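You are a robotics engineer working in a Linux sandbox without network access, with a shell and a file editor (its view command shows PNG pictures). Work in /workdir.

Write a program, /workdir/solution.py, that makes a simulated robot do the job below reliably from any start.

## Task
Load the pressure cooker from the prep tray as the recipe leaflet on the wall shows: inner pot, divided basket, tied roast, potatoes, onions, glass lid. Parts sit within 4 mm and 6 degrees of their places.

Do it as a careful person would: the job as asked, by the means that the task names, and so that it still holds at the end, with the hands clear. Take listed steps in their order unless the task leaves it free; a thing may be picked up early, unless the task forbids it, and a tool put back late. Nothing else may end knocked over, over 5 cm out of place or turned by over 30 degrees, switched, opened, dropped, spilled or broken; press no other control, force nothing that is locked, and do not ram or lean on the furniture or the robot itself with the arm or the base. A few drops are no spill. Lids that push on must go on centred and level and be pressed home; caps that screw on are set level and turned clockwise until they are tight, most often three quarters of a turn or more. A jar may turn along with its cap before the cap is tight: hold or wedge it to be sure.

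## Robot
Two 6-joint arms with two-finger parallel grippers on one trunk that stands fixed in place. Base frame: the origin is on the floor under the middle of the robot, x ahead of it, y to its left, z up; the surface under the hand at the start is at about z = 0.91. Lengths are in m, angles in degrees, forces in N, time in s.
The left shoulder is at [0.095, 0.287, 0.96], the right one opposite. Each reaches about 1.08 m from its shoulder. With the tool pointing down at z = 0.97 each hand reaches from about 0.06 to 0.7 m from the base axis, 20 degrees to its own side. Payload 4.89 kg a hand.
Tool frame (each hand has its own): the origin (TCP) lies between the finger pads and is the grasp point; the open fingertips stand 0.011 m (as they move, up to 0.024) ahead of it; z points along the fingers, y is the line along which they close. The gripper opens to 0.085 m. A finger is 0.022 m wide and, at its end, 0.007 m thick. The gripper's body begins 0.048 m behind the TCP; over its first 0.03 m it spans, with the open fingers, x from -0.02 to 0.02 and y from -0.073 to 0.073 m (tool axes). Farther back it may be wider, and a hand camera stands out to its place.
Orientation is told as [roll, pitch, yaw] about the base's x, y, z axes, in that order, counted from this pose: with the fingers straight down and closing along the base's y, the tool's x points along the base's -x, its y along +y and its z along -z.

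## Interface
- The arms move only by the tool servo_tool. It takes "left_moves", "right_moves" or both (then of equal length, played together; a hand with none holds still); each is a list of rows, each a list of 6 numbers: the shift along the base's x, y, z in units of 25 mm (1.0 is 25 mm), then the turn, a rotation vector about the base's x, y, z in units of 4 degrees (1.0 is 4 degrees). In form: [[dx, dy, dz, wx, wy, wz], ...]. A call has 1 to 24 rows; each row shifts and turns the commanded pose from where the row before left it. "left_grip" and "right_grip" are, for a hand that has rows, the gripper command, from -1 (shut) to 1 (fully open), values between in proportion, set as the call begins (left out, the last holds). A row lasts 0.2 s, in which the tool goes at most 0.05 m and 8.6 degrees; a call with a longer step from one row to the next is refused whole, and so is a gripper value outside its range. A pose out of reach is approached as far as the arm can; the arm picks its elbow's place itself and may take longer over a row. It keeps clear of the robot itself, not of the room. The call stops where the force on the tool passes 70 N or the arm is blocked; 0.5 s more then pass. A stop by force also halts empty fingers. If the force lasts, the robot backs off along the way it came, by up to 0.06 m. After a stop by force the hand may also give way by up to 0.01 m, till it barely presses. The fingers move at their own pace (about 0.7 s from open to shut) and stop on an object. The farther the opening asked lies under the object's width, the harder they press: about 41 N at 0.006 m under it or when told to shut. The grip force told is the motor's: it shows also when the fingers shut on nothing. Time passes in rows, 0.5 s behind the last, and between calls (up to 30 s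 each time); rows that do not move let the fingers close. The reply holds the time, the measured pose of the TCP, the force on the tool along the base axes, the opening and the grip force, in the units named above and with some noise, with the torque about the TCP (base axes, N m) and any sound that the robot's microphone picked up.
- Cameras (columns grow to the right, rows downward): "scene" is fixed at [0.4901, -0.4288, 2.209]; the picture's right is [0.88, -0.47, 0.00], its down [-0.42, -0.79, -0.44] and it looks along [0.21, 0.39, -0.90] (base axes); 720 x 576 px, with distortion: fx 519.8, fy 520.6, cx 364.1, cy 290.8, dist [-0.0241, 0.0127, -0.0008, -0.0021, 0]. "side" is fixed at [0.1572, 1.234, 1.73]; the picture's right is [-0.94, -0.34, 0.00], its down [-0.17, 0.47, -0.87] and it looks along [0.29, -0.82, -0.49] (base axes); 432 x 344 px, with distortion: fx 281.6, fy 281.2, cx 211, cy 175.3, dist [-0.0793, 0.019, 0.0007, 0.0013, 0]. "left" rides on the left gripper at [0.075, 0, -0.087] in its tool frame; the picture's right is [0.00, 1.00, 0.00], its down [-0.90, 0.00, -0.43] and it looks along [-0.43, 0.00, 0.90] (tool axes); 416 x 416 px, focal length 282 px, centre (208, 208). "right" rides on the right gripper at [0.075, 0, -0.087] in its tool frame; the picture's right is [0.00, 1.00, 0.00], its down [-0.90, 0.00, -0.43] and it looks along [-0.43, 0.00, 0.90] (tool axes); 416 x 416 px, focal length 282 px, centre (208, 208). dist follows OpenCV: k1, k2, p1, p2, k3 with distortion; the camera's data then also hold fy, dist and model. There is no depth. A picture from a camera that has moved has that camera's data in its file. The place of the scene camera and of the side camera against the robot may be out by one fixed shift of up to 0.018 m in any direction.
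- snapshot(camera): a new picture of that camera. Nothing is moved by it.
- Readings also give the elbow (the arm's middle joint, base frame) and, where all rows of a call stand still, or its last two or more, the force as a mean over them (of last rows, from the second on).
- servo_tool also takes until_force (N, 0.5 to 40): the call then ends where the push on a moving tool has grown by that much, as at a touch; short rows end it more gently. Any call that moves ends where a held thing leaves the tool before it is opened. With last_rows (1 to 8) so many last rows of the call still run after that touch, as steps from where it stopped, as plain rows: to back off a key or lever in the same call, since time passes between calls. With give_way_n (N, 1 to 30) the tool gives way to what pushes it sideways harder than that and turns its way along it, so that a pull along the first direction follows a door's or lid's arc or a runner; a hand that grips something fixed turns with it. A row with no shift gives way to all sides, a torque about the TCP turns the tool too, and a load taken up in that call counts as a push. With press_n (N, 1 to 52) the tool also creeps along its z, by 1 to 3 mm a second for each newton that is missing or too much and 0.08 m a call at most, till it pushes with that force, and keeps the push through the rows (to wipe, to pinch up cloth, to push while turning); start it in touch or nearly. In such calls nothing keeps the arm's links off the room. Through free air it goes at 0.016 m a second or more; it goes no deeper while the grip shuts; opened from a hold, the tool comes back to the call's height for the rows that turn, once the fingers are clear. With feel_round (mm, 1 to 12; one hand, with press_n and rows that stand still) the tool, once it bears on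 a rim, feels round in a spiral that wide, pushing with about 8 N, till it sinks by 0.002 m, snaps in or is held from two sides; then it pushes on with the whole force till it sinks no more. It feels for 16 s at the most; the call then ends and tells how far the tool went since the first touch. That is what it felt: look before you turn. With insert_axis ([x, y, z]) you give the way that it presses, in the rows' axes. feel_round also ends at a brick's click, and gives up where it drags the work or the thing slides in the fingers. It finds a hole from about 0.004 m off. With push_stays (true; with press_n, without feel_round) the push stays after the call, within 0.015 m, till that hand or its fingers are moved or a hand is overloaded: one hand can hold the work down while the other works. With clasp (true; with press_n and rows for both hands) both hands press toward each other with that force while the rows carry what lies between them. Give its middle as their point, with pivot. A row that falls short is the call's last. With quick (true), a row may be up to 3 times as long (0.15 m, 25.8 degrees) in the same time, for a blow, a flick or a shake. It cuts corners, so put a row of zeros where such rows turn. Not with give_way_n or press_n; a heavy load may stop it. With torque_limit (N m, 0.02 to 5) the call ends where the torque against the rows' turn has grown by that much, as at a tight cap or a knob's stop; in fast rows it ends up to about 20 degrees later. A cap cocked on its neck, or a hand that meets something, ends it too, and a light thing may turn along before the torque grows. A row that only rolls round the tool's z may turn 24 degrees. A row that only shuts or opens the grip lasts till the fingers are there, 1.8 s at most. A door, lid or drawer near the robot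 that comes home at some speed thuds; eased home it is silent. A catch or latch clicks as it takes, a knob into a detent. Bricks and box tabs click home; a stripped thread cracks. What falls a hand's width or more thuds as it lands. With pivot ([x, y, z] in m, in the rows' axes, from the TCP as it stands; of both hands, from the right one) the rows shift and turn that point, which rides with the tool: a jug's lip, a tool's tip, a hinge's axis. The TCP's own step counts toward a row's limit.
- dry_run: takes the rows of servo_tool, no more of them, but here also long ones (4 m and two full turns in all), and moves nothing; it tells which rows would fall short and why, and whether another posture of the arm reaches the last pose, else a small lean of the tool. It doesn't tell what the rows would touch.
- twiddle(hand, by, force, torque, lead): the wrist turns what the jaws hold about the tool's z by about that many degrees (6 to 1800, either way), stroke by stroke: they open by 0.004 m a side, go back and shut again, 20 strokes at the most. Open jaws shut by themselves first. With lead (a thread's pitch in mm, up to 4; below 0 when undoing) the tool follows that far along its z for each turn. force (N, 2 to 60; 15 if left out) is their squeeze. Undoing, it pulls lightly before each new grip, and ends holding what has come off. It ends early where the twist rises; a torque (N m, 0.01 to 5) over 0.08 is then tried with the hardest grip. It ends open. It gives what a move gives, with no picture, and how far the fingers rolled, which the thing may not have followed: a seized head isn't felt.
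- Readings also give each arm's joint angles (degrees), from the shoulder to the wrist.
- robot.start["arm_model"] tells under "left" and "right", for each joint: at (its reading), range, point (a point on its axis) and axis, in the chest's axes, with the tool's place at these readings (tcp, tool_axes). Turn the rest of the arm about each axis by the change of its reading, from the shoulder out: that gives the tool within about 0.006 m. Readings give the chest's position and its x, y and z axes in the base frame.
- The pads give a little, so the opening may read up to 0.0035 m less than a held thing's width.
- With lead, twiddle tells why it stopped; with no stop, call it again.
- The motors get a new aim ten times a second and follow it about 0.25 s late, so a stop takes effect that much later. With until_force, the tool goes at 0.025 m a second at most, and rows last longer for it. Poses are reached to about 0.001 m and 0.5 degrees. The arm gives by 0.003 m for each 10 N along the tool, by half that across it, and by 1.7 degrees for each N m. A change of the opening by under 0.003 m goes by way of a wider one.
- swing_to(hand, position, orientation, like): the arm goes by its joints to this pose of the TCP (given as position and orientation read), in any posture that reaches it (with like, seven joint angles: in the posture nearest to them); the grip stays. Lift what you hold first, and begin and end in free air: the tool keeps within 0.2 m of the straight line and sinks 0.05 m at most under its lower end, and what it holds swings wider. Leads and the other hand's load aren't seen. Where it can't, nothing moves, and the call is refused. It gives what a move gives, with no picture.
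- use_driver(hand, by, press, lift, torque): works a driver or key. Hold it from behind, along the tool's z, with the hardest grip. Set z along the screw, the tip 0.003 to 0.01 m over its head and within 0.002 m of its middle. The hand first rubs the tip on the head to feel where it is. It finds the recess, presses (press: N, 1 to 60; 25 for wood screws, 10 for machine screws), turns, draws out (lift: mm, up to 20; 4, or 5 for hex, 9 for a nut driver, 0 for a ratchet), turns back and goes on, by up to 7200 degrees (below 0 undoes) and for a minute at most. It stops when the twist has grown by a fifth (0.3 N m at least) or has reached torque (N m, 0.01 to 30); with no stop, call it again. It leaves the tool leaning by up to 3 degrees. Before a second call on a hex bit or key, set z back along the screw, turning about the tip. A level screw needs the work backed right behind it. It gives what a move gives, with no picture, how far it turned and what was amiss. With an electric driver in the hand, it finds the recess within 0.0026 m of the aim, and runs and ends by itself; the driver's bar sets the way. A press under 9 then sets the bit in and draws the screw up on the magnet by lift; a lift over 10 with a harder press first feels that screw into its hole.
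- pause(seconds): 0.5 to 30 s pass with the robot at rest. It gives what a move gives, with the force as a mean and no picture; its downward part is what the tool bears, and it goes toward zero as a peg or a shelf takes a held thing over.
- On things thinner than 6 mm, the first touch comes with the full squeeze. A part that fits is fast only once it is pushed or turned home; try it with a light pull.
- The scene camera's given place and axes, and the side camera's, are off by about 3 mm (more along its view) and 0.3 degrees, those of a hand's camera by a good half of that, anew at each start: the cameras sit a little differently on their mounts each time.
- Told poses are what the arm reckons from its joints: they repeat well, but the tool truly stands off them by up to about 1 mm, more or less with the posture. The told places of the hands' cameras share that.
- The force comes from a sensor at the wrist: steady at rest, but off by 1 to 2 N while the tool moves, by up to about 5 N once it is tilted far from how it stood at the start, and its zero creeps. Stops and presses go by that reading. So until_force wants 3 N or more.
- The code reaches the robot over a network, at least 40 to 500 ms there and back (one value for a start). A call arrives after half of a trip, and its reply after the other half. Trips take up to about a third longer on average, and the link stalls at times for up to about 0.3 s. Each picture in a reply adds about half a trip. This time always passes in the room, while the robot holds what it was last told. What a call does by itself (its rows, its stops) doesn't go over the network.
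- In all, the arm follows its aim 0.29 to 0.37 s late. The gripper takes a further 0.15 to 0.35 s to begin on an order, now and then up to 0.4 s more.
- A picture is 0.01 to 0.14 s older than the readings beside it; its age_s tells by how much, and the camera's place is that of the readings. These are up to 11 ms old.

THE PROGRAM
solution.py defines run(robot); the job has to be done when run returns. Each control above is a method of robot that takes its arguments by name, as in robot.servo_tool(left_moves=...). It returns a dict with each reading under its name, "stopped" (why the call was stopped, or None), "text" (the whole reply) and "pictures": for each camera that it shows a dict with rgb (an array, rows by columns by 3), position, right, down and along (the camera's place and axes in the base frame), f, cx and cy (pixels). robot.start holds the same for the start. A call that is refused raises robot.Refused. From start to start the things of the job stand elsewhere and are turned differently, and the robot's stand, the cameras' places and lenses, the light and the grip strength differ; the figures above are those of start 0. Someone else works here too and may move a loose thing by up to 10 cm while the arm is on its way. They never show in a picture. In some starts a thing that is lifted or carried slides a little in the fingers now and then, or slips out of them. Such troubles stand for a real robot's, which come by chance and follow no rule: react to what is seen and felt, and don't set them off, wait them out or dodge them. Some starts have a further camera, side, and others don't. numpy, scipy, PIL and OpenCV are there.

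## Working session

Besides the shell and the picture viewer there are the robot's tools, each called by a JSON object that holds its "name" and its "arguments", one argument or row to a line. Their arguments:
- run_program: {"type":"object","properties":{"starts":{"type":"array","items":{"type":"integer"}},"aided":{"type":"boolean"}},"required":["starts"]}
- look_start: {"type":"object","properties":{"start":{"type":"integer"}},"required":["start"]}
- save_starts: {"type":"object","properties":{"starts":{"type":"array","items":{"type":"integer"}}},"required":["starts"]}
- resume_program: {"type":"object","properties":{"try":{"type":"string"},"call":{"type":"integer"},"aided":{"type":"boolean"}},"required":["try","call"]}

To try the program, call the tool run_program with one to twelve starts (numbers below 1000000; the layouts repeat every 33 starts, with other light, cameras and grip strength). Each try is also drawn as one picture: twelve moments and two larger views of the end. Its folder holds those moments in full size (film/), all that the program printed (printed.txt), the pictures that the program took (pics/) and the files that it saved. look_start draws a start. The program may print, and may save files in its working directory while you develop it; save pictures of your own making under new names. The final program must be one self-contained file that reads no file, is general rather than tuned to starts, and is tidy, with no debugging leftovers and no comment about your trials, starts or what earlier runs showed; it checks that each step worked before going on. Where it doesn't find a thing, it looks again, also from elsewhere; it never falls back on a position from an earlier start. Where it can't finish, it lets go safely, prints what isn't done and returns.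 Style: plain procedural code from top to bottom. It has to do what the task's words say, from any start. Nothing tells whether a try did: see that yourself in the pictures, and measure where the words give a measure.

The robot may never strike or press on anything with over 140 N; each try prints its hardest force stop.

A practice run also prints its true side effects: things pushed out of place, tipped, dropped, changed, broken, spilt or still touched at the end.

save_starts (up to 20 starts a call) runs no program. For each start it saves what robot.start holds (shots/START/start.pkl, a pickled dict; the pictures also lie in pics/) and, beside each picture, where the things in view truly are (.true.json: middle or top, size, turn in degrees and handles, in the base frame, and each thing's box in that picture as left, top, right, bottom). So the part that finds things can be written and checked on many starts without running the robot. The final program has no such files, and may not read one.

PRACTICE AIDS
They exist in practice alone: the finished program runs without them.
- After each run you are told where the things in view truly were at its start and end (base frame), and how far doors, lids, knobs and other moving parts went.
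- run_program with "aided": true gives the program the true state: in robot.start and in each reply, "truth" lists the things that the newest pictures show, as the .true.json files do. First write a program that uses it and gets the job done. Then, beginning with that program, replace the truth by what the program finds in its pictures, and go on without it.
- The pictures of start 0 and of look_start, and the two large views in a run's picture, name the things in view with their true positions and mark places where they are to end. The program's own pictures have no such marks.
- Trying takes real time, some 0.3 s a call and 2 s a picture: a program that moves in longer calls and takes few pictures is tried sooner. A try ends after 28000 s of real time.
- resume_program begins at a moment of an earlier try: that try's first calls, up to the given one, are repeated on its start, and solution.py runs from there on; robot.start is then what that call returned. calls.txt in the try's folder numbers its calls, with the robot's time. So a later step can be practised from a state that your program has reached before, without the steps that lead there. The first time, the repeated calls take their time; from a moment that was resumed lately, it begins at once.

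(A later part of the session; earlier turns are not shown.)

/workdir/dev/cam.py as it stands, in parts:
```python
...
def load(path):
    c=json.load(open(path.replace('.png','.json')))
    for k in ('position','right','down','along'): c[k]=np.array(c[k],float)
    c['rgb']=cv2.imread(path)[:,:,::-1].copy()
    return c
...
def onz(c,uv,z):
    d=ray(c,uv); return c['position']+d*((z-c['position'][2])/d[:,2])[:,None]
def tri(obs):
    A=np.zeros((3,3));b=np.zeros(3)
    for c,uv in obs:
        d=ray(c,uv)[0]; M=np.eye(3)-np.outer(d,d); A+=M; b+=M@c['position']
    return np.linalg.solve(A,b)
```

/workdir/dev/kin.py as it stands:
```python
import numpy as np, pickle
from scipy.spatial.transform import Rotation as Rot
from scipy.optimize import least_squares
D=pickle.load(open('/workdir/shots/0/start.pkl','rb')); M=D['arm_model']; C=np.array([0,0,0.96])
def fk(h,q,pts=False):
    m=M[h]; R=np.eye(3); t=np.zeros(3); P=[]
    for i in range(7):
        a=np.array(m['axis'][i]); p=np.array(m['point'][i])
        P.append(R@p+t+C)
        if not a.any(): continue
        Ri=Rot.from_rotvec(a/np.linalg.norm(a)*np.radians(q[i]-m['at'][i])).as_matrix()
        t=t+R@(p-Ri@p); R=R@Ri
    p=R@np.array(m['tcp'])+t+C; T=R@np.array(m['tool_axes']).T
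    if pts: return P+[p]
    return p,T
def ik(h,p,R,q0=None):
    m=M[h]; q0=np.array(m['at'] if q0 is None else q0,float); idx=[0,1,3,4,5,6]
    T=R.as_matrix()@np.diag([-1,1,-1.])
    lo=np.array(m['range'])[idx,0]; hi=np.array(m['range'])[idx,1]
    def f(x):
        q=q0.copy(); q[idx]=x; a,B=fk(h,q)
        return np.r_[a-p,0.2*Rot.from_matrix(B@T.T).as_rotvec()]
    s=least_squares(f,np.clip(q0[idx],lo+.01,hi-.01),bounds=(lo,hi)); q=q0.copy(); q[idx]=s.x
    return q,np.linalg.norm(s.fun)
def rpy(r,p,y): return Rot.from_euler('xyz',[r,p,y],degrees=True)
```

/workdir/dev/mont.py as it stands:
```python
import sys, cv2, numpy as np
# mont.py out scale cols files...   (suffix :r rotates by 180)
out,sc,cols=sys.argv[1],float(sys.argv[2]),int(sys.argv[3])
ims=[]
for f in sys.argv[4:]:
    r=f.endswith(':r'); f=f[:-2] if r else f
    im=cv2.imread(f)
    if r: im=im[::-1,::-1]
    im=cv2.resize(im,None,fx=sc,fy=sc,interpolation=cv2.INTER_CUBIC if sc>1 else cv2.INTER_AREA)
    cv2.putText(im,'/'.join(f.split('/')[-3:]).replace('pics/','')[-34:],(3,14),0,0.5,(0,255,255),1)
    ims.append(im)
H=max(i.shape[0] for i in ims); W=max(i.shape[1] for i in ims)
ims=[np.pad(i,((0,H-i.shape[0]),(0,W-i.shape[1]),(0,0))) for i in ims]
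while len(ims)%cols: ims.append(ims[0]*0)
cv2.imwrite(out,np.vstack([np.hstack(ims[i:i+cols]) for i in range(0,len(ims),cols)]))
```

View /workdir/view/p7.png

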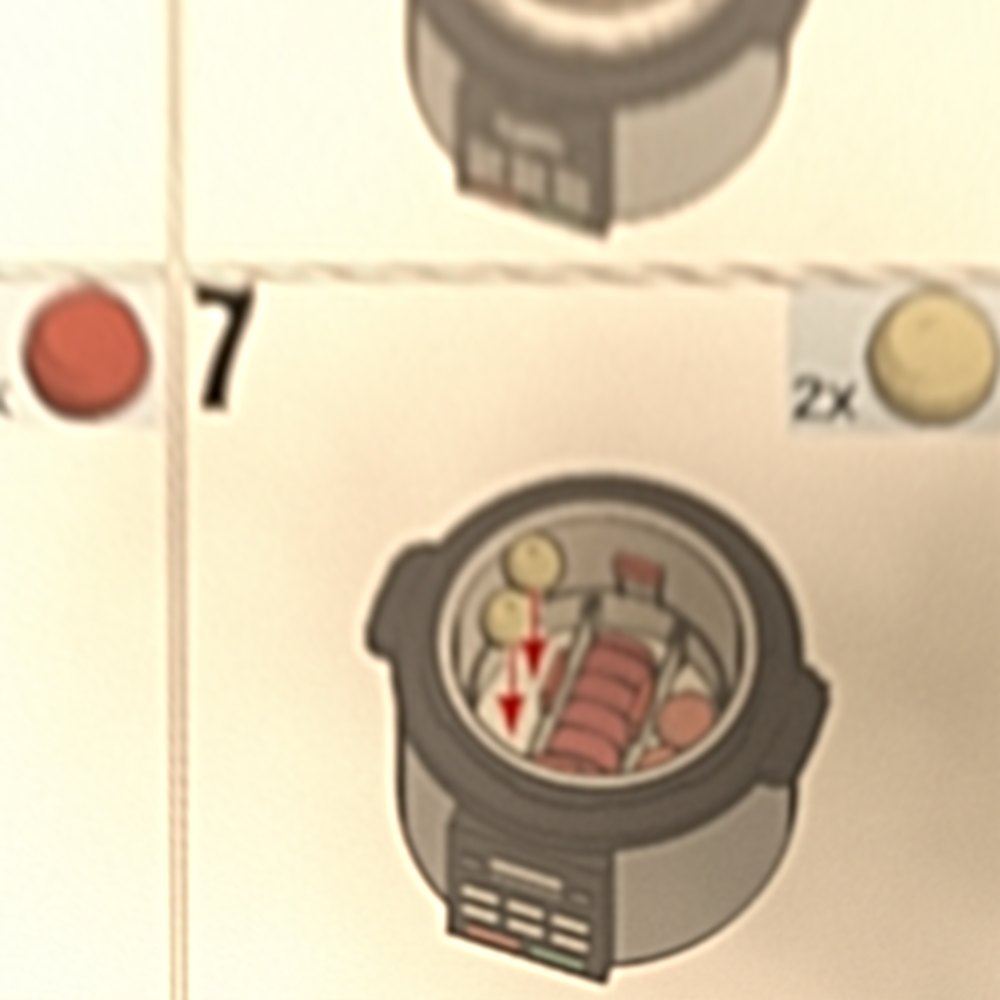

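```bash
cd /workdir; python3 dev/mont.py view/a.png 0.55 5 $(for i in 1 2 3 5 7 9 11 13 16 19 22 25 27 29 31; do echo shots/$i/pics/000_scene.png; done); python3 dev/mont.py view/b.png 0.9 5 $(ls runs/004_start0/pics/*.png | grep -v 000_ | head -15 | sed 's/$/:r/'); ls runs/004_start0/pics/*.png | wc -l
```

```text
16
```

View /workdir/view/a.png

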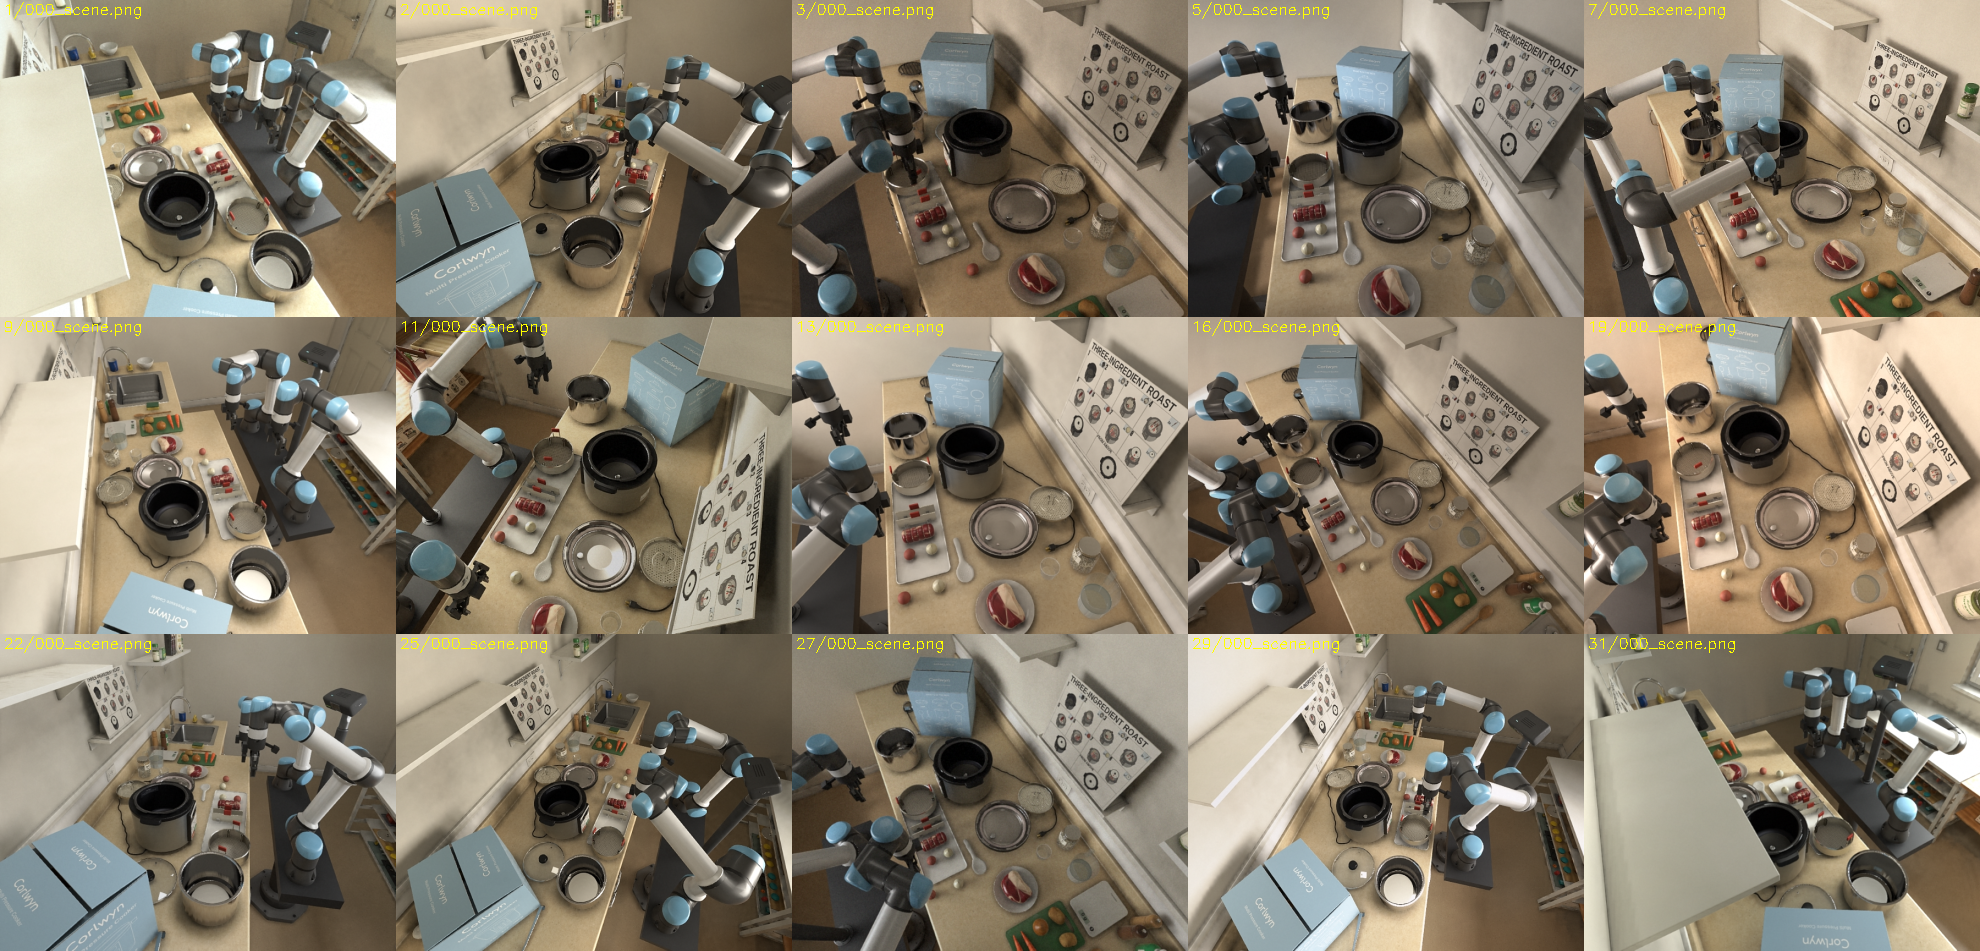

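View /workdir/view/b.png

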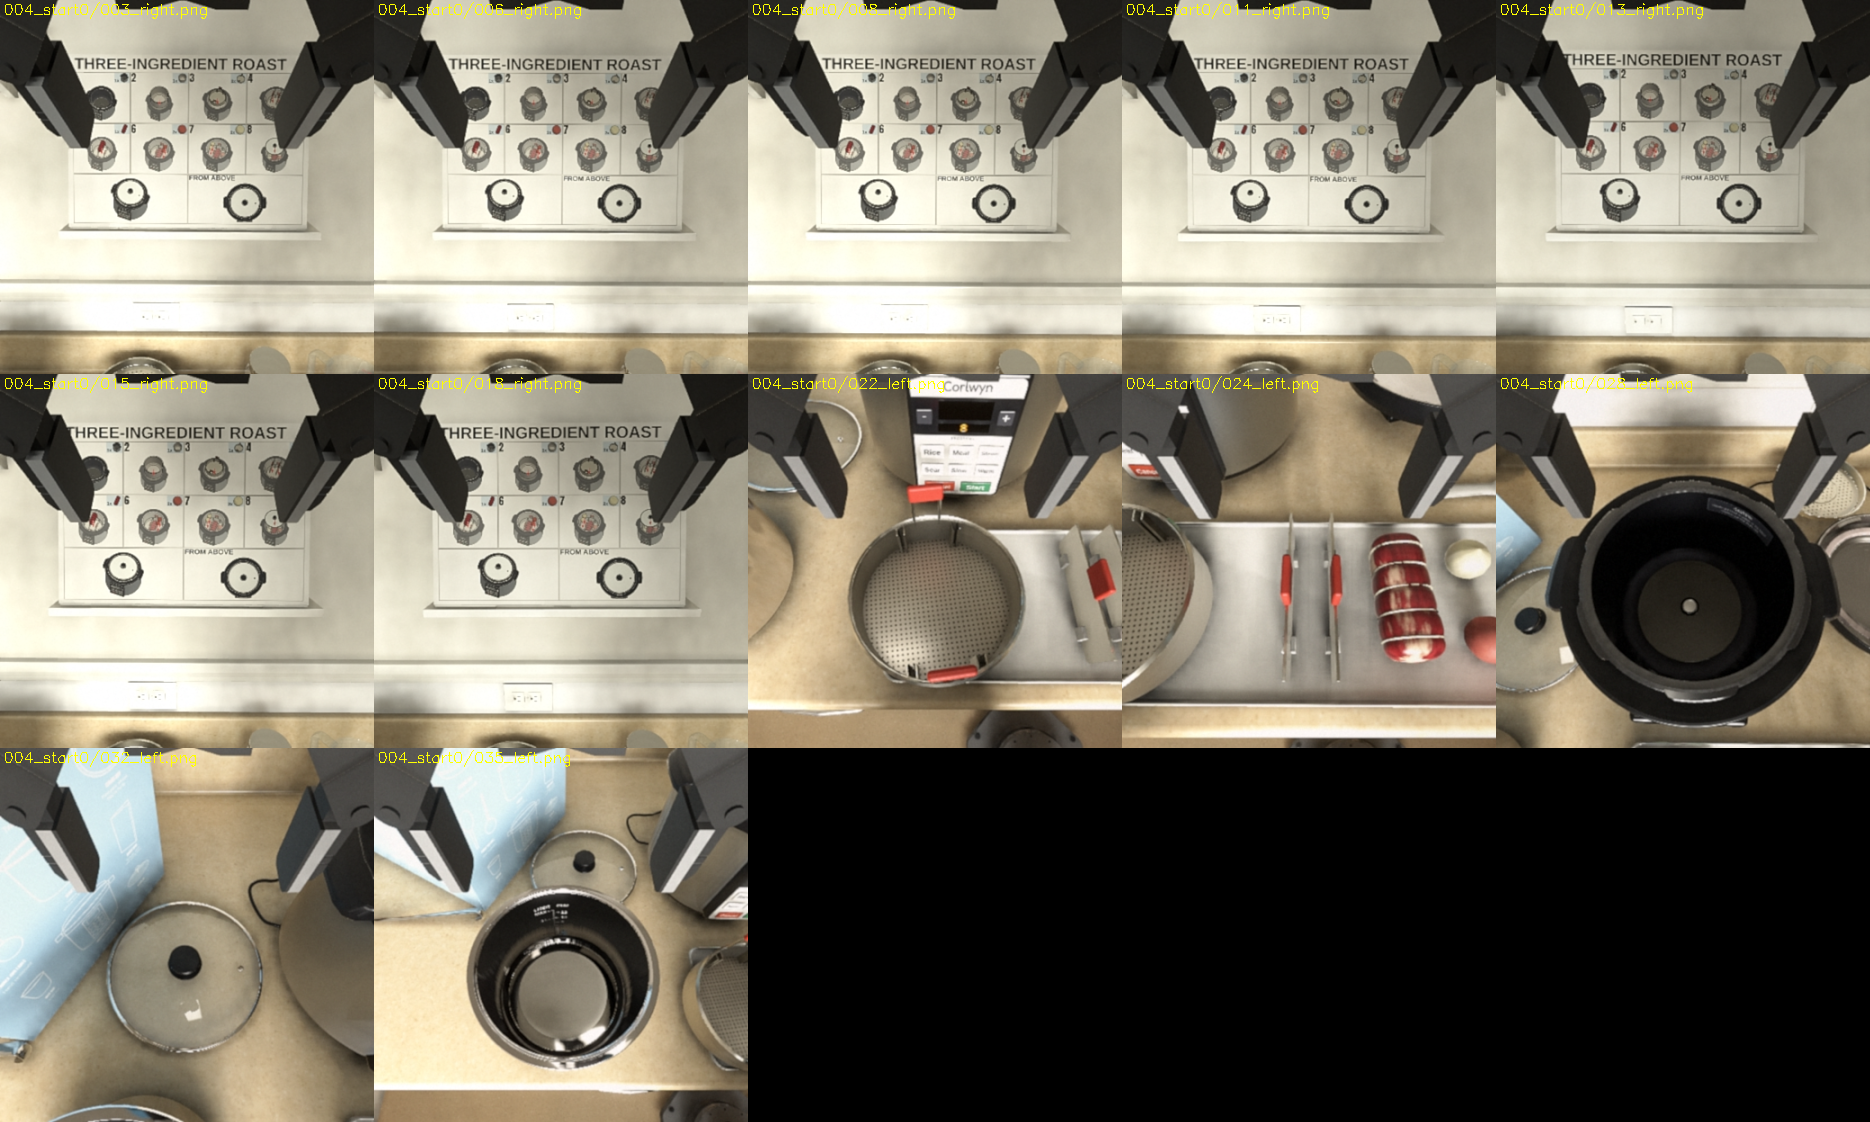

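```bash
cd /workdir; python3 - <<'E'
import sys,json,glob; sys.path.insert(0,'dev')
from cam import *
np.set_printoptions(precision=3,suppress=True)
def lid(i):
    for f in glob.glob(f'shots/{i}/pics/*.true.json'):
        for t in json.load(open(f))['things']:
            if t['name']=='glass lid': return np.array(t['centre'])*[1,1,0]
def C(i,n='scene'):
    c=load(f'shots/{i}/pics/000_{n}.png'); c['position']=c['position']-lid(i); return c
s=1/0.55
def uv(x,y): return ((x%396)*s,(y%317)*s)
# shelf front corner near the cooker side
print('shelf L corner',tri([(C(1),uv(129,275)),(C(31),uv(1779,872))]))
print('shelf R corner',tri([(C(1),uv(84,66)),(C(31),uv(1690,701)),(C(9),uv(95,377))]))
print(lid(1),lid(31),lid(9))
# box top corners
for n,o in dict(a=[(0,(172,60)),(19,uv(1707,345)),(13,uv(927,369)),(27,uv(1306,0)) ][:3],b=[(0,(309,58)),(19,uv(1789,347)),(13,uv(1001,372))]).items():
    print(n,tri([(C(i),p) for i,p in o]))
print(onz(C(0),[(190,150),(313,150)],0.91))
E
grep -n "" runs/007_start0/printed.txt | cut -c1-170 | head -24
```

```text
shelf L corner [0.216 0.189 1.696]
shelf R corner [ 0.199 -0.41   1.696]
[0.705 0.656 0.   ] [0.755 0.606 0.   ] [0.755 0.756 0.   ]
a [-0.105  0.166  1.28 ]
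b [0.244 0.031 1.277]
[[-0.167  0.237  0.91 ]
 [ 0.182  0.05   0.91 ]]
1:   TRUE inner pot [0.426, 0.654, 0.992] yaw -82.0 tilt 0 [0.91, 1.075]
2:pot 20 0.034 at p [0.3135, 0.6543, 1.0664] o [-20.1, -0.2, 90.3] F [0.2, 0.9, -1.0] T [-0.12, -0.05, -0.02] w 0.0385 gf 0.0  
3:shut p [0.3137, 0.654, 1.067] o [-20.0, -0.2, 90.2] F [1.6, -1.2, 3.8] T [-0.07, 0.23, 0.0] w 0.0123 gf 41.3  
4:up p [0.3121, 0.6542, 1.1147] o [-19.9, 0.1, 89.9] F [1.0, 0.0, -8.4] T [0.0, 0.92, 0.0] w 0.0123 gf 40.7  
5:   TRUE inner pot [0.422, 0.655, 1.039] yaw -81.0 tilt 1 [0.955, 1.123]
6:down p [0.3126, 0.6544, 1.0685] o [-20.1, 0.1, 89.8] F [0.8, 0.8, -7.7] T [-0.13, 0.79, -0.06] w 0.0123 gf 41.1  
7:   TRUE inner pot [0.451, 0.603, 0.992] yaw -82.0 tilt 0 [0.91, 1.075]
8:pot 28 0.026 at p [0.3358, 0.603, 1.075] o [-27.9, -0.1, 90.0] F [0.2, 0.4, -0.5] T [-0.05, -0.03, -0.02] w 0.0385 gf 0.1  
9:shut p [0.3362, 0.6029, 1.0757] o [-28.0, -0.2, 89.9] F [2.6, 1.4, 2.6] T [-0.15, -0.06, -0.12] w 0.0123 gf 40.9  
10:up p [0.334, 0.6028, 1.1242] o [-27.7, 0.1, 89.9] F [0.8, 1.2, -7.9] T [-0.16, 0.89, -0.08] w 0.0123 gf 41.0  
11:   TRUE inner pot [0.446, 0.603, 1.038] yaw -81.0 tilt 2 [0.951, 1.124]
12:down p [0.336, 0.6025, 1.0769] o [-28.9, -0.1, 89.9] F [-0.7, 0.5, -5.1] T [0.0, 0.48, -0.03] w 0.0123 gf 40.7  
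13:   TRUE inner pot [0.449, 0.604, 0.992] yaw -81.0 tilt 0 [0.91, 1.075]
14:pot 0 0.02 at p [0.3331, 0.6034, 1.0783] o [0.1, 0.0, 89.7] F [0.6, 0.5, 0.0] T [-0.08, 0.08, 0.0] w 0.0388 gf 0.0  
15:shut p [0.3333, 0.6035, 1.0785] o [-0.5, 0.0, 89.6] F [0.6, 0.1, -0.1] T [0.02, -0.36, -0.06] w 0.0136 gf 40.2  
16:up p [0.333, 0.6045, 1.128] o [0.2, 0.3, 90.0] F [2.2, -0.3, -5.5] T [0.0, 0.25, -0.02] w 0.0129 gf 40.8  
17:   TRUE inner pot [0.417, 0.606, 1.014] yaw -81.0 tilt 17 [0.895, 1.133]
18:down p [0.3327, 0.6038, 1.082] o [-0.2, 0.0, 90.0] F [-0.4, 0.0, -0.1] T [-0.08, -0.13, 0.02] w 0.0133 gf 40.6  
19:   TRUE inner pot [0.443, 0.605, 0.992] yaw -81.0 tilt 0 [0.91, 1.075]
20:pot 38 0.021 at p [0.3242, 0.6041, 1.0798] o [-38.1, 0.1, 90.1] F [0.4, 0.8, 0.3] T [-0.07, 0.02, -0.02] w 0.0381 gf 0.1  
21:shut p [0.3243, 0.6041, 1.0802] o [-38.2, 0.1, 90.1] F [0.4, 0.5, -0.2] T [0.14, -0.36, -0.08] w 0.0115 gf 40.7  
22:up p [0.3239, 0.6052, 1.1292] o [-38.0, 0.2, 89.8] F [1.5, 0.8, -5.8] T [-0.04, 0.1, -0.06] w 0.0101 gf 41.0  
23:   TRUE inner pot [0.421, 0.606, 1.011] yaw -81.0 tilt 15 [0.897, 1.126]
24:down p [0.3232, 0.606, 1.0831] o [-38.9, 0.1, 89.9] F [-1.4, 1.4, 2.0] T [-0.14, -0.4, -0.08] w 0.0115 gf 40.7  
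```

```bash
cd /workdir; python3 - <<'E'
import sys; sys.path.insert(0,'dev')
from kin import *
np.set_printoptions(precision=3,suppress=True)
for h in ('left','right'):
    print(h,M[h]['range'])
    q,e=ik(h,np.array([0.7,0.42 if h=='left' else -0.42,1.0]),rpy(0,0,0)); print(q,e)
    for p in fk(h,q,True): print('  ',p)
print({k:(v if not isinstance(v,dict) else list(v)) for k,v in D.items() if k not in('text','pictures')})
E
cat runs/007_start0/calls.txt | head -12 | cut -c1-250
```

```text
left [[-170.0, 170.0], [-95.0, 112.0], [0.0, 0.0], [2.0, 164.0], [-66.0, 273.0], [-170.0, 170.0], [-175.0, 175.0]]
[-12.081  20.827   0.     86.257 107.09   89.999 -12.083] 7.191619039229632e-15
   [0.06 0.42 0.96]
   [0.089 0.285 0.96 ]
   [0.089 0.285 0.96 ]
   [0.209 0.445 1.357]
   [0.576 0.523 1.242]
   [0.602 0.399 1.242]
   [0.7   0.42  1.142]
   [0.7  0.42 1.  ]
right [[-170.0, 170.0], [-95.0, 112.0], [0.0, 0.0], [2.0, 164.0], [-66.0, 273.0], [-170.0, 170.0], [-175.0, 175.0]]
[-12.088  20.831   0.     86.253 107.091  90.    -12.093] 1.8913948868852254e-10
   [ 0.06 -0.42  0.96]
   [ 0.089 -0.285  0.96 ]
   [ 0.089 -0.285  0.96 ]
   [ 0.209 -0.445  1.357]
   [ 0.576 -0.523  1.242]
   [ 0.602 -0.399  1.242]
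   [ 0.7   -0.42   1.142]
   [ 0.7  -0.42  1.  ]
{'stopped': None, 'time_s': 0.0, 'left_position': [0.4157, 0.3753, 1.2915], 'left_orientation': [0.0, 0.0, 0.0], 'left_force': [0.0, 0.0, 0.0], 'left_torque': [0.0, 0.0, 0.0], 'left_gripper_width': 0.0851, 'left_grip_force': 0.0, 'left_joint angles': [-14.8, -16.7, 0.0, 81.5, 64.8, 90.0, -14.9], 'left_elbow': [-0.056, 0.382, 1.367], 'right_position': [0.5126, -0.2817, 1.2294], 'right_orientation': [0.0, 0.0, 0.0], 'right_force': [0.0, 0.0, 0.0], 'right_torque': [0.0, 0.0, 0.0], 'right_gripper_width': 0.0851, 'right_grip_force': 0.1, 'right_joint angles': [0.5, -3.8, 0.0, 80.9, 77.1, 90.0, 0.6], 'right_elbow': [0.0317, -0.4128, 1.384], 'chest position': [-0.0001, 0.0001, 0.9601], 'chest axes': [[1.0, 0.0, 0.0], [0.0, 1.0, 0.0], [0.0, 0.0, 1.0]], 'arm_model': ['left', 'right']}
1 0.3 s snapshot
2 4.4 s servo_tool
3 6.3 s servo_tool
4 8.0 s servo_tool
5 11.1 s servo_tool
6 13.8 s servo_tool
7 16.2 s servo_tool
8 16.9 s snapshot
9 17.6 s snapshot
10 20.6 s servo_tool
11 23.1 s servo_tool
12 24.7 s servo_tool
```

```bash
mkdir -p /workdir/dev; cd /workdir; cat > dev/lib.py <<'E'
import numpy as np, cv2, pickle, json
from scipy.spatial.transform import Rotation as Rot
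np.set_printoptions(precision=4, suppress=True, linewidth=200)
S={}
SHOULDER={'left':np.array([0.06,0.42,0.96]),'right':np.array([0.06,-0.42,0.96])}
CAM=np.array([-0.075,0,0.087]); SIGHT=np.array([0.4305,0,-0.9026]); UP=np.array([0,0,1.]); ZERO=np.zeros(3)
def rpy(r,p,y): return Rot.from_euler('xyz',[r,p,y],degrees=True)
def at(xy,z): return np.array([xy[0],xy[1],z],float)
def heading(a): return np.array([np.cos(np.radians(a)),np.sin(np.radians(a)),0])
def pose(h): return np.array(S['now'][h+'_position'],float), rpy(*S['now'][h+'_orientation'])
def init(robot):
    S.update(robot=robot,now=robot.start,log=[],calls=0); S['aim']={h:pose(h)[1] for h in SHOULDER}; S['truth']={}
def stretch(h,p,R):
    z=R.apply([0,0,-1.]); w=p-0.242*z-SHOULDER[h]; d=np.hypot(w[0],w[1])
    a=np.degrees(np.arctan2(w[1],w[0])-np.arcsin(min(1,0.127/d)))
    e=heading(a); n=np.cross(UP,e); ax=np.cross(z,n); ax/=np.linalg.norm(ax)
    return np.linalg.norm(w-0.127*n-0.1*ax)
def leaned(h,point,R,off):
    lo,hi=0.,50.
    f=lambda t:(point-(rpy(0,-t,0)*R).apply(off),rpy(0,-t,0)*R)
    if stretch(h,*f(0))<=0.808: return f(0)
    for _ in range(12):
        m=(lo+hi)/2
        if stretch(h,*f(m))>0.808: lo=m
        else: hi=m
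    return f(hi)
def servo(h,rows,**kw):
    S['now']=S['robot'].servo_tool(**{h+'_moves':[list(map(float,r)) for r in rows]},**kw); S['calls']+=1
    return S['now']['stopped']
def go(h,point=None,R=None,off=ZERO,step=0.04,rest=1,**kw):
    p0,R0=pose(h); A=S['aim'][h]; R=A if R is None else R; off=np.array(off,float)
    a=p0+R0.apply(off); b=a if point is None else np.array(point,float); rv=(R*A.inv()).as_rotvec()
    n=max(1,int(np.linalg.norm(b-a)/step))
    while True:
        s=np.arange(1,n+1)/n; s=s-0.6*np.sin(2*np.pi*s)/(2*np.pi)*(1 if 'until_force' not in kw else 0)
        P=[(p0,R0)]+[leaned(h,a+(b-a)*t,Rot.from_rotvec(rv*t)*A,off) for t in s]
        rows=np.array([np.r_[(q[0]-p[0])/0.025,(q[1]*p[1].inv()).as_rotvec(degrees=True)/4] for p,q in zip(P,P[1:])])
        k=max(np.linalg.norm(rows[:,:3],axis=1).max()*0.025/step,np.linalg.norm(rows[:,3:],axis=1).max()*4/8)
        if k<=1.02 or n>150: break
        n=int(np.ceil(n*min(k,2)))
    rows=list(rows)+[np.zeros(6)]*rest; S['aim'][h]=R; S['want']=P[-1]
    for i in range(0,len(rows),24):
        st=servo(h,rows[i:i+24],**kw)
        if st: print('   STOP',st); return st
def grip(h,w,n=4): servo(h,[np.zeros(6)]*n,**{h+'_grip':float(np.clip(w/0.0425-1,-1,1))})
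def brief(h,tag=''):
    r=S['now']; p,R=pose(h); w=S.get('want',(p,R))
    print('#%d'%S['calls'],tag,'t',r['time_s'],'p',r[h+'_position'],'o',r[h+'_orientation'],'err',np.round((p-w[0])*1000,1),'F',r[h+'_force'],'T',r[h+'_torque'],'w',r[h+'_gripper_width'],r[h+'_grip_force'],[l for l in r['text'].split('\n') if 'ound' in l and 'round' not in l or 'short' in l])
def snap(h,tag):
    r=S['robot'].snapshot(camera=h); S['calls']+=1; c=r['pictures'][h]
    t=r.get('truth',[]); t=t if isinstance(t,list) else t['things']
    S['truth']=t
    S['log'].append(dict(tag=tag,call=S['calls'],cam=h,pic={k:v for k,v in c.items()},truth=t,now={k:v for k,v in r.items() if k not in('pictures','truth')}))
    return c
def true(name,near=None,say=True):
    t=[x for x in S['truth'] if x['name']==name]
    if near is not None: t.sort(key=lambda x:np.linalg.norm(np.array(x['centre'][:2])-near[:2]))
    for x in t:
        if say: print('      TRUE',name,x['centre'],'yaw',x.get('yaw'),'tilt',x.get('tilt'),x.get('foot_top_z'))
    return t
def view(h,T,d,el=70,az=0,**kw): return go(h,T,rpy(0,el-64.5,az),CAM+d*SIGHT,**kw)
def save():
    pickle.dump(S['log'],open('log.pkl','wb'))
E
cat > dev/job1.py <<'E'
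L='left'
def wrap(a,p=360): return (a+p/2)%p-p/2
def rise(h,z,**kw):
    p=pose(h)[0]
    if p[2]<z: go(h,at(p,z),**kw)
def survey():
    seen=[]
    for h,ys in (('right',(-0.15,-0.45)),('left',(0.72,0.44,0.16))):
        for y in ys:
            go(h,[0.43,y,1.40],rpy(0,0,0)); snap(h,'survey'); seen+=S['truth']
    S['seen']=seen
    for x in seen:
        if x['name']=='pressure cooker': print(x); break
def seen(name):
    out=[]
    for x in S['seen']:
        if x['name']==name and all(np.linalg.norm(np.array(x['centre'])-o)>0.02 for o in out): out.append(np.array(x['centre']))
    return out
def cooker():
    c=at(seen('glass lid')[0]+[0.011,-0.296,0],1.152); S['c']=c; S['psi']=-2.
    view(L,c,0.30); snap(L,'cooker'); brief(L,'cooker'); true('pressure cooker')
def spot(a,l,z): return at(S['c']+a*heading(S['psi'])+l*heading(S['psi']+90),z)
def rim_view(tag):
    view(L,S['c'],0.30); snap(L,tag)
def peek(tag,l=0):
    rise(L,1.22); go(L,spot(-0.02,l,1.22),rpy(0,0,S['psi'])); grip(L,0.085,1); go(L,spot(-0.02,l,1.165)); snap(L,tag)
def pot():
    p=at(seen('inner pot')[0],1.075); view(L,p,0.30,el=80); snap(L,'pot'); p=at(true('inner pot')[0]['centre'],1.075)
    R=rpy(-20,0,90)
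    for k in range(3):
        T=p+[-0.121,0,-0.001]+R.apply([0,-0.005,-0.010])
        go(L,T+R.apply([0,0,0.08]),R); grip(L,0.04,1); snap(L,'pot pre'); q=at(true('inner pot')[0]['centre'],1.075)
        if np.linalg.norm(q-p)<0.003: break
        p=q
    go(L,T,until_force=8,step=0.005); brief(L,'pot at'); grip(L,0,6); brief(L,'shut'); snap(L,'pot shut'); true('inner pot')
    go(L,pose(L)[0]+[0,0,0.05],step=0.01); brief(L,'up'); snap(L,'pot held'); true('inner pot')
    rise(L,1.345,step=0.025); p=pose(L)[0]; go(L,[min(p[0],S['c'][0]-0.113),S['c'][1],1.345],step=0.025)
    snap(L,'pot held'); t=true('inner pot')[0]; p,R=pose(L); off=R.inv().apply(np.array(t['centre'])-p); print('off',off)
    go(L,at(S['c'],1.152+0.012+0.083),off=off,step=0.02); brief(L,'over'); snap(L,'pot over'); true('inner pot')
    go('right',S['c']+[0,0,0.1],rpy(0,-5,50),CAM+0.45*SIGHT); snap('right','pot over R'); brief('right'); go('right',[0.43,-0.35,1.40],rpy(0,0,0))
    go(L,at(S['c'],1.075),off=off,step=0.005,until_force=8); brief(L,'in'); snap(L,'pot in'); true('inner pot')
    go(L,pose(L)[0]+[0,0,0.003]);
    for w in (0.014,0.02,0.028,0.04):
        grip(L,w,3); brief(L,'open'); snap(L,'pot open'); true('inner pot')
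    go(L,pose(L)[0]+R.apply([0,0,0.07])); grip(L,0.085,1); rim_view('pot placed'); true('inner pot'); true('pressure cooker')
def basket():
    p=at(seen('roasting basket')[0],0.98); rise(L,1.3); view(L,p,0.27,el=80); snap(L,'basket')
    for k in range(3):
        t=true('roasting basket')[0]; p=at(t['centre'],t['foot_top_z'][1]); a=wrap(t['yaw']+90,180)
        s=1 if a<0 else -1
        R=rpy(0,0,a+90*s); T=p-0.091*heading(a)+[0,0,0.024-0.014]
        go(L,T+[0,0,0.07],R); grip(L,0.035,1); snap(L,'basket pre'); u=true('roasting basket')[0]
        if np.linalg.norm(np.array(u['centre'])-t['centre'])<0.003: break
    go(L,T,until_force=8,step=0.005); brief(L,'basket at'); grip(L,0,6); brief(L,'shut'); snap(L,'basket shut'); true('roasting basket')
    go(L,pose(L)[0]+[0,0,0.05],step=0.01); brief(L,'up'); snap(L,'basket held'); true('roasting basket')
    rise(L,1.32,step=0.025); go(L,None,rpy(0,0,S['psi']+90*s),step=0.025)
    snap(L,'basket held'); t=true('roasting basket')[0]; p,R=pose(L); off=R.inv().apply(np.array(t['centre'])-[0,0,0.065]-p); print('off',off)
    go(L,at(S['c'],1.158+0.03),off=off,step=0.025); brief(L,'over'); snap(L,'basket over'); true('roasting basket')
    go(L,at(S['c'],1.05),off=off,step=0.005,until_force=5); brief(L,'in'); snap(L,'basket in'); true('roasting basket')
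    go(L,at(S['c'],0.995),off=off,step=0.003,until_force=4); brief(L,'in'); snap(L,'basket in'); true('roasting basket');true('inner pot')
    go(L,pose(L)[0]+[0,0,0.003]);
    grip(L,0.013,4); brief(L,'open'); snap(L,'basket open'); true('roasting basket')
    go(L,pose(L)[0]+[0,0,0.05],step=0.01); peek('basket placed'); S['b']=true('roasting basket')[0]; true('inner pot')
def divider(p,side):
    rise(L,1.25); go(L,[p[0],p[1],1.25]); view(L,at(p,0.98),0.2,el=75); snap(L,'divider')
    for k in range(3):
        t=true('basket divider',p)[0]; p=at(t['centre'],t['foot_top_z'][1]); a=wrap(t['yaw']+90,180)
        R=rpy(0,-3,a); T=p+[0,0,0.024-0.020]
        go(L,T+[0,0,0.05],R); grip(L,0.03,1); snap(L,'divider pre'); u=true('basket divider',p)[0]
        if np.linalg.norm(np.array(u['centre'])-t['centre'])<0.003: break
    go(L,T,until_force=8,step=0.005); brief(L,'div at'); grip(L,0,6); brief(L,'shut'); snap(L,'divider shut')
    go(L,pose(L)[0]+[0,0,0.04],step=0.01); brief(L,'up'); snap(L,'divider held')
    rise(L,1.28,step=0.03); snap(L,'divider held'); t=true('basket divider',pose(L)[0])[0]; p,R=pose(L); off=R.inv().apply(np.array(t['centre'])-[0,0,0.041]-p); print('off',off)
    b=S['b']; ba=wrap(b['yaw']+90,180); q=np.array(b['centre'])+side*0.035*heading(ba+90); z0=b['foot_top_z'][0]
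    go(L,at(q,1.195),rpy(0,-3,ba),off=off,step=0.03); brief(L,'over')
    go(L,at(q,z0+0.08),off=off,step=0.015); snap(L,'divider over'); true('basket divider',q)
    go(L,at(q,z0),off=off,step=0.003,until_force=6); brief(L,'in'); snap(L,'divider in'); true('basket divider',q)
    go(L,pose(L)[0]+[0,0,0.002]); grip(L,0.02,4); go(L,pose(L)[0]+[0,0,0.07],step=0.015); peek('divider placed'); true('basket divider',q); S['b']=true('roasting basket')[0]
def roast():
    p=seen('tied roast')[0]; rise(L,1.25); go(L,[p[0],p[1],1.25]); view(L,p,0.22,el=75); snap(L,'roast')
    for k in range(3):
        t=true('tied roast')[0]; p=np.array(t['centre']); a=wrap(t['yaw'],180)
        R=rpy(0,-15,a); T=p-0.036*heading(a)+R.apply([0,0,0.0185-0.005])
        go(L,T+R.apply([0,0,0.07]),R); snap(L,'roast pre'); u=true('tied roast')[0]
        if np.linalg.norm(np.array(u['centre'])-t['centre'])<0.003: break
    go(L,T,until_force=8,step=0.005); brief(L,'roast at'); grip(L,0,6); brief(L,'shut'); snap(L,'roast shut'); true('tied roast')
    go(L,pose(L)[0]+[0,0,0.04],step=0.01); brief(L,'up'); snap(L,'roast held'); true('tied roast')
    rise(L,1.26,step=0.03); snap(L,'roast held'); t=true('tied roast')[0]; p,R=pose(L); off=R.inv().apply(np.array(t['centre'])-p); print('off',off)
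    b=S['b']; ba=wrap(b['yaw']+90,180); q=np.array(b['centre']); z0=b['foot_top_z'][0]
    go(L,at(q,1.215),rpy(0,-15,ba),off=off,step=0.03); brief(L,'over')
    go(L,at(q,1.15),off=off,step=0.015); go(L,at(q,1.125),rpy(0,0,ba),off=off,step=0.015);snap(L,'roast over'); true('tied roast')
    go(L,at(q,z0+0.03),off=off,step=0.003,until_force=5); brief(L,'in'); snap(L,'roast in'); true('tied roast')
    go(L,pose(L)[0]+[0,0,0.003]); grip(L,0.066,4); brief(L,'open'); go(L,pose(L)[0]+[0,0,0.07],step=0.015); peek('roast placed'); true('tied roast'); true('basket divider');S['b']=true('roasting basket')[0]
def veg(name,p,al,side):
    rise(L,1.25); go(L,[p[0],p[1],1.25]); view(L,p,0.22,el=70); snap(L,'veg')
    for k in range(3):
        t=true(name,p)[0]; p=np.array(t['centre']); R=rpy(0,0,-45); T=p+R.apply([0,0,0.021-0.005])
        go(L,T+R.apply([0,0,0.07]),R); grip(L,0.066,1); snap(L,'veg pre'); u=true(name,p,False)[0]
        if np.linalg.norm(np.array(u['centre'])-t['centre'])<0.003: break
    go(L,T,until_force=8,step=0.005); brief(L,'veg at'); grip(L,0,6); brief(L,'shut'); snap(L,'veg shut')
    rise(L,1.23,step=0.03); snap(L,'veg held'); t=true(name,pose(L)[0])[0]; p,R=pose(L); off=R.inv().apply(np.array(t['centre'])-p); print('off',off)
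    b=S['b']; ba=wrap(b['yaw']+90,180); q=np.array(b['centre'])+al*heading(ba)+side*0.063*heading(ba+90); z0=b['foot_top_z'][0]
    go(L,at(q,1.2),rpy(0,-7,ba+side*(90-20*np.sign(al))),off=off,step=0.03); brief(L,'over')
    go(L,at(q,1.12),off=off,step=0.015)
    go(L,at(q,z0+0.012+0.022+0.015),off=off,step=0.003,until_force=4); brief(L,'in'); snap(L,'veg in'); true(name,q); print('      want',q)
    grip(L,0.052,4); brief(L,'open'); go(L,pose(L)[0]+[0,0,0.07],step=0.015); peek('veg placed',side*0.03); true(name,q); S['b']=true('roasting basket')[0]
def lid():
    p=at(seen('glass lid')[0],0.93); rise(L,1.3); go(L,[p[0]-0.25,p[1]-0.05,1.3]); view(L,p,0.33,el=55,az=25); snap(L,'lid')
    for k in range(3):
        t=true('glass lid')[0]; p=at(t['centre'],0.95); R=rpy(0,-25,25); T=p+R.apply([0,0,0.01])
        go(L,T+R.apply([0,0,0.08]),R); grip(L,0.07,1); snap(L,'lid pre'); u=true('glass lid')[0]
        if np.linalg.norm(np.array(u['centre'])-t['centre'])<0.003: break
    go(L,T,until_force=8,step=0.005); brief(L,'lid at'); grip(L,0,6); brief(L,'shut'); snap(L,'lid shut');true('glass lid')
    go(L,pose(L)[0]+[-0.02,0,0.04],step=0.01); brief(L,'up'); snap(L,'lid held'); true('glass lid')
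    rise(L,1.235,step=0.025); snap(L,'lid held'); t=true('glass lid')[0]; p,R=pose(L); off=R.inv().apply(np.array(t['centre'])-[0,0,0.0245]-p); print('off',off)
    go(L,at(S['c'],1.185),rpy(0,-25,23),off=off,step=0.025); snap(L,'lid over'); true('glass lid')
    go(L,at(S['c'],1.14),off=off,step=0.003,until_force=8); brief(L,'in'); true('glass lid')
    grip(L,0.07,4); go(L,pose(L)[0]+R.apply([0,0,0.08]),step=0.015); grip(L,0.085,1); rim_view('lid placed'); true('glass lid')
def run(robot):
    init(robot)
    try:
        survey(); cooker(); pot(); basket()
        d=sorted(seen('basket divider'),key=lambda p:-p[1]); divider(d[0],1); divider(d[1],-1); roast()
        for name,side in (('red potato',-1),('white onion',1)):
            for p,al in zip(seen(name),(0.025,-0.025)): veg(name,p,al,side)
        lid(); go(L,[0.45,0.45,1.35],rpy(0,0,0))
    finally: save()
E
cat dev/lib.py dev/job1.py > solution.py; python3 - <<'E'
import sys; sys.path.insert(0,'/workdir/dev')
import lib,kin,numpy as np
for p,R in [((0.7,0.42,1.0),(0,0,0)),((0.8,0.1,1.2),(0,-20,30)),((0.6,0.7,1.3),(-20,0,90))]:
    R=lib.rpy(*R); q,e=kin.ik('left',np.array(p),R); print(lib.stretch('left',np.array(p),R), np.sqrt(.425**2+.392**2+2*.425*.392*np.cos(np.radians(q[3]))),e)
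E
```

```text
0.5979468759038402 0.5966921045906812 7.191619039229632e-15
0.7927975691479968 0.7876905004106846 1.9001748899560868e-08
0.6838740980998499 0.6877412973765179 5.884010462610474e-11
```

```bash
cd /workdir; python3 - <<'E'
import sys; sys.path.insert(0,'/workdir/dev')
import lib,kin,numpy as np
np.set_printoptions(precision=4,suppress=True)
m=kin.M['left']
for a,b in zip(m['axis'],m['point']): print(a,b)
print(m['tcp'],m['at'])
for p,R in [((0.8,0.1,1.2),(0,-20,30))]:
    R=lib.rpy(*R); q,e=kin.ik('left',np.array(p),R); P=kin.fk('left',q,True); print(q); print(np.array(P)); z=R.apply([0,0,-1]); print(p-0.242*z)
    print(np.linalg.norm(P[5]-P[0]))
E
```

```text
[0.0, 0.0, -1.0] [0.06, 0.42, 0.0]
[-0.256, 0.9667, 0.0] [0.0953, 0.2866, 0.0]
[0.0, 0.0, 0.0] [0.0953, 0.2866, 0.0]
[-0.256, 0.9667, 0.0] [-0.0562, 0.382, 0.4071]
[0.256, -0.9667, 0.0] [0.2867, 0.4728, 0.5738]
[0.9667, 0.256, -0.0005] [0.3192, 0.35, 0.5738]
[0.0003, 0.0006, 1.0] [0.4159, 0.3756, 0.4737]
[0.4158, 0.3755, 0.3317] [-14.83, -16.7, 0.0, 81.53, 64.81, 89.97, -14.86]
[ 18.2445  40.923    0.      30.8128  85.3668 104.7804  46.4683]
[[0.06   0.42   0.96  ]
 [0.0168 0.289  0.96  ]
 [0.0168 0.289  0.96  ]
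 [0.3223 0.3262 1.2811]
 [0.6757 0.2097 1.4039]
 [0.636  0.0891 1.4039]
 [0.758  0.0758 1.3335]
 [0.8    0.1    1.2   ]]
[0.7283 0.0586 1.4274]
0.7989355190368678
```

```bash
cd /workdir; sed -i 's/-np.arcsin(min(1,0.127\/d))/+np.arcsin(min(1,0.134\/d))/; s/w-0.127\*n-0.1\*ax/w+0.134*n-0.1*ax/' dev/lib.py; cat dev/lib.py dev/job1.py > solution.py; python3 - <<'E'
import sys; sys.path.insert(0,'/workdir/dev')
import lib,kin,numpy as np
for p,R in [((0.7,0.42,1.0),(0,0,0)),((0.8,0.1,1.2),(0,-20,30)),((0.6,0.7,1.3),(-20,0,90))]:
    R=lib.rpy(*R); q,e=kin.ik('left',np.array(p),R); print(lib.stretch('left',np.array(p),R), np.sqrt(.425**2+.392**2+2*.425*.392*np.cos(np.radians(q[3]))),e)
    p=np.array(p)*[1,-1,1];q,e=kin.ik('right',np.array(p),R); print(lib.stretch('right',np.array(p),R), np.sqrt(.425**2+.392**2+2*.425*.392*np.cos(np.radians(q[3]))),e)
E
```

```text
0.5966616010685672 0.5966921045906812 7.191619039229632e-15
0.5966616010685672 0.5967113675412988 1.8913948868852254e-10
0.7876410156064847 0.7876905004106846 1.9001748899560868e-08
0.7543928659916604 0.7548206011618653 3.1756596701185217e-12
0.6877213498587702 0.6877412973765179 5.884010462610474e-11
0.6827101554650615 0.6876946662613417 2.7073650370194852e-08
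```

```bash
cd /workdir; sed -i 's/+np.arcsin(min(1,0.134\/d))/+np.sign(SHOULDER[h][1])*np.arcsin(min(1,0.134\/d))/; s/w+0.134\*n-0.1\*ax/w+np.sign(SHOULDER[h][1])*0.134*n-0.1*ax/' dev/lib.py; cat dev/lib.py dev/job1.py > solution.py
```

```text
(no output)
```

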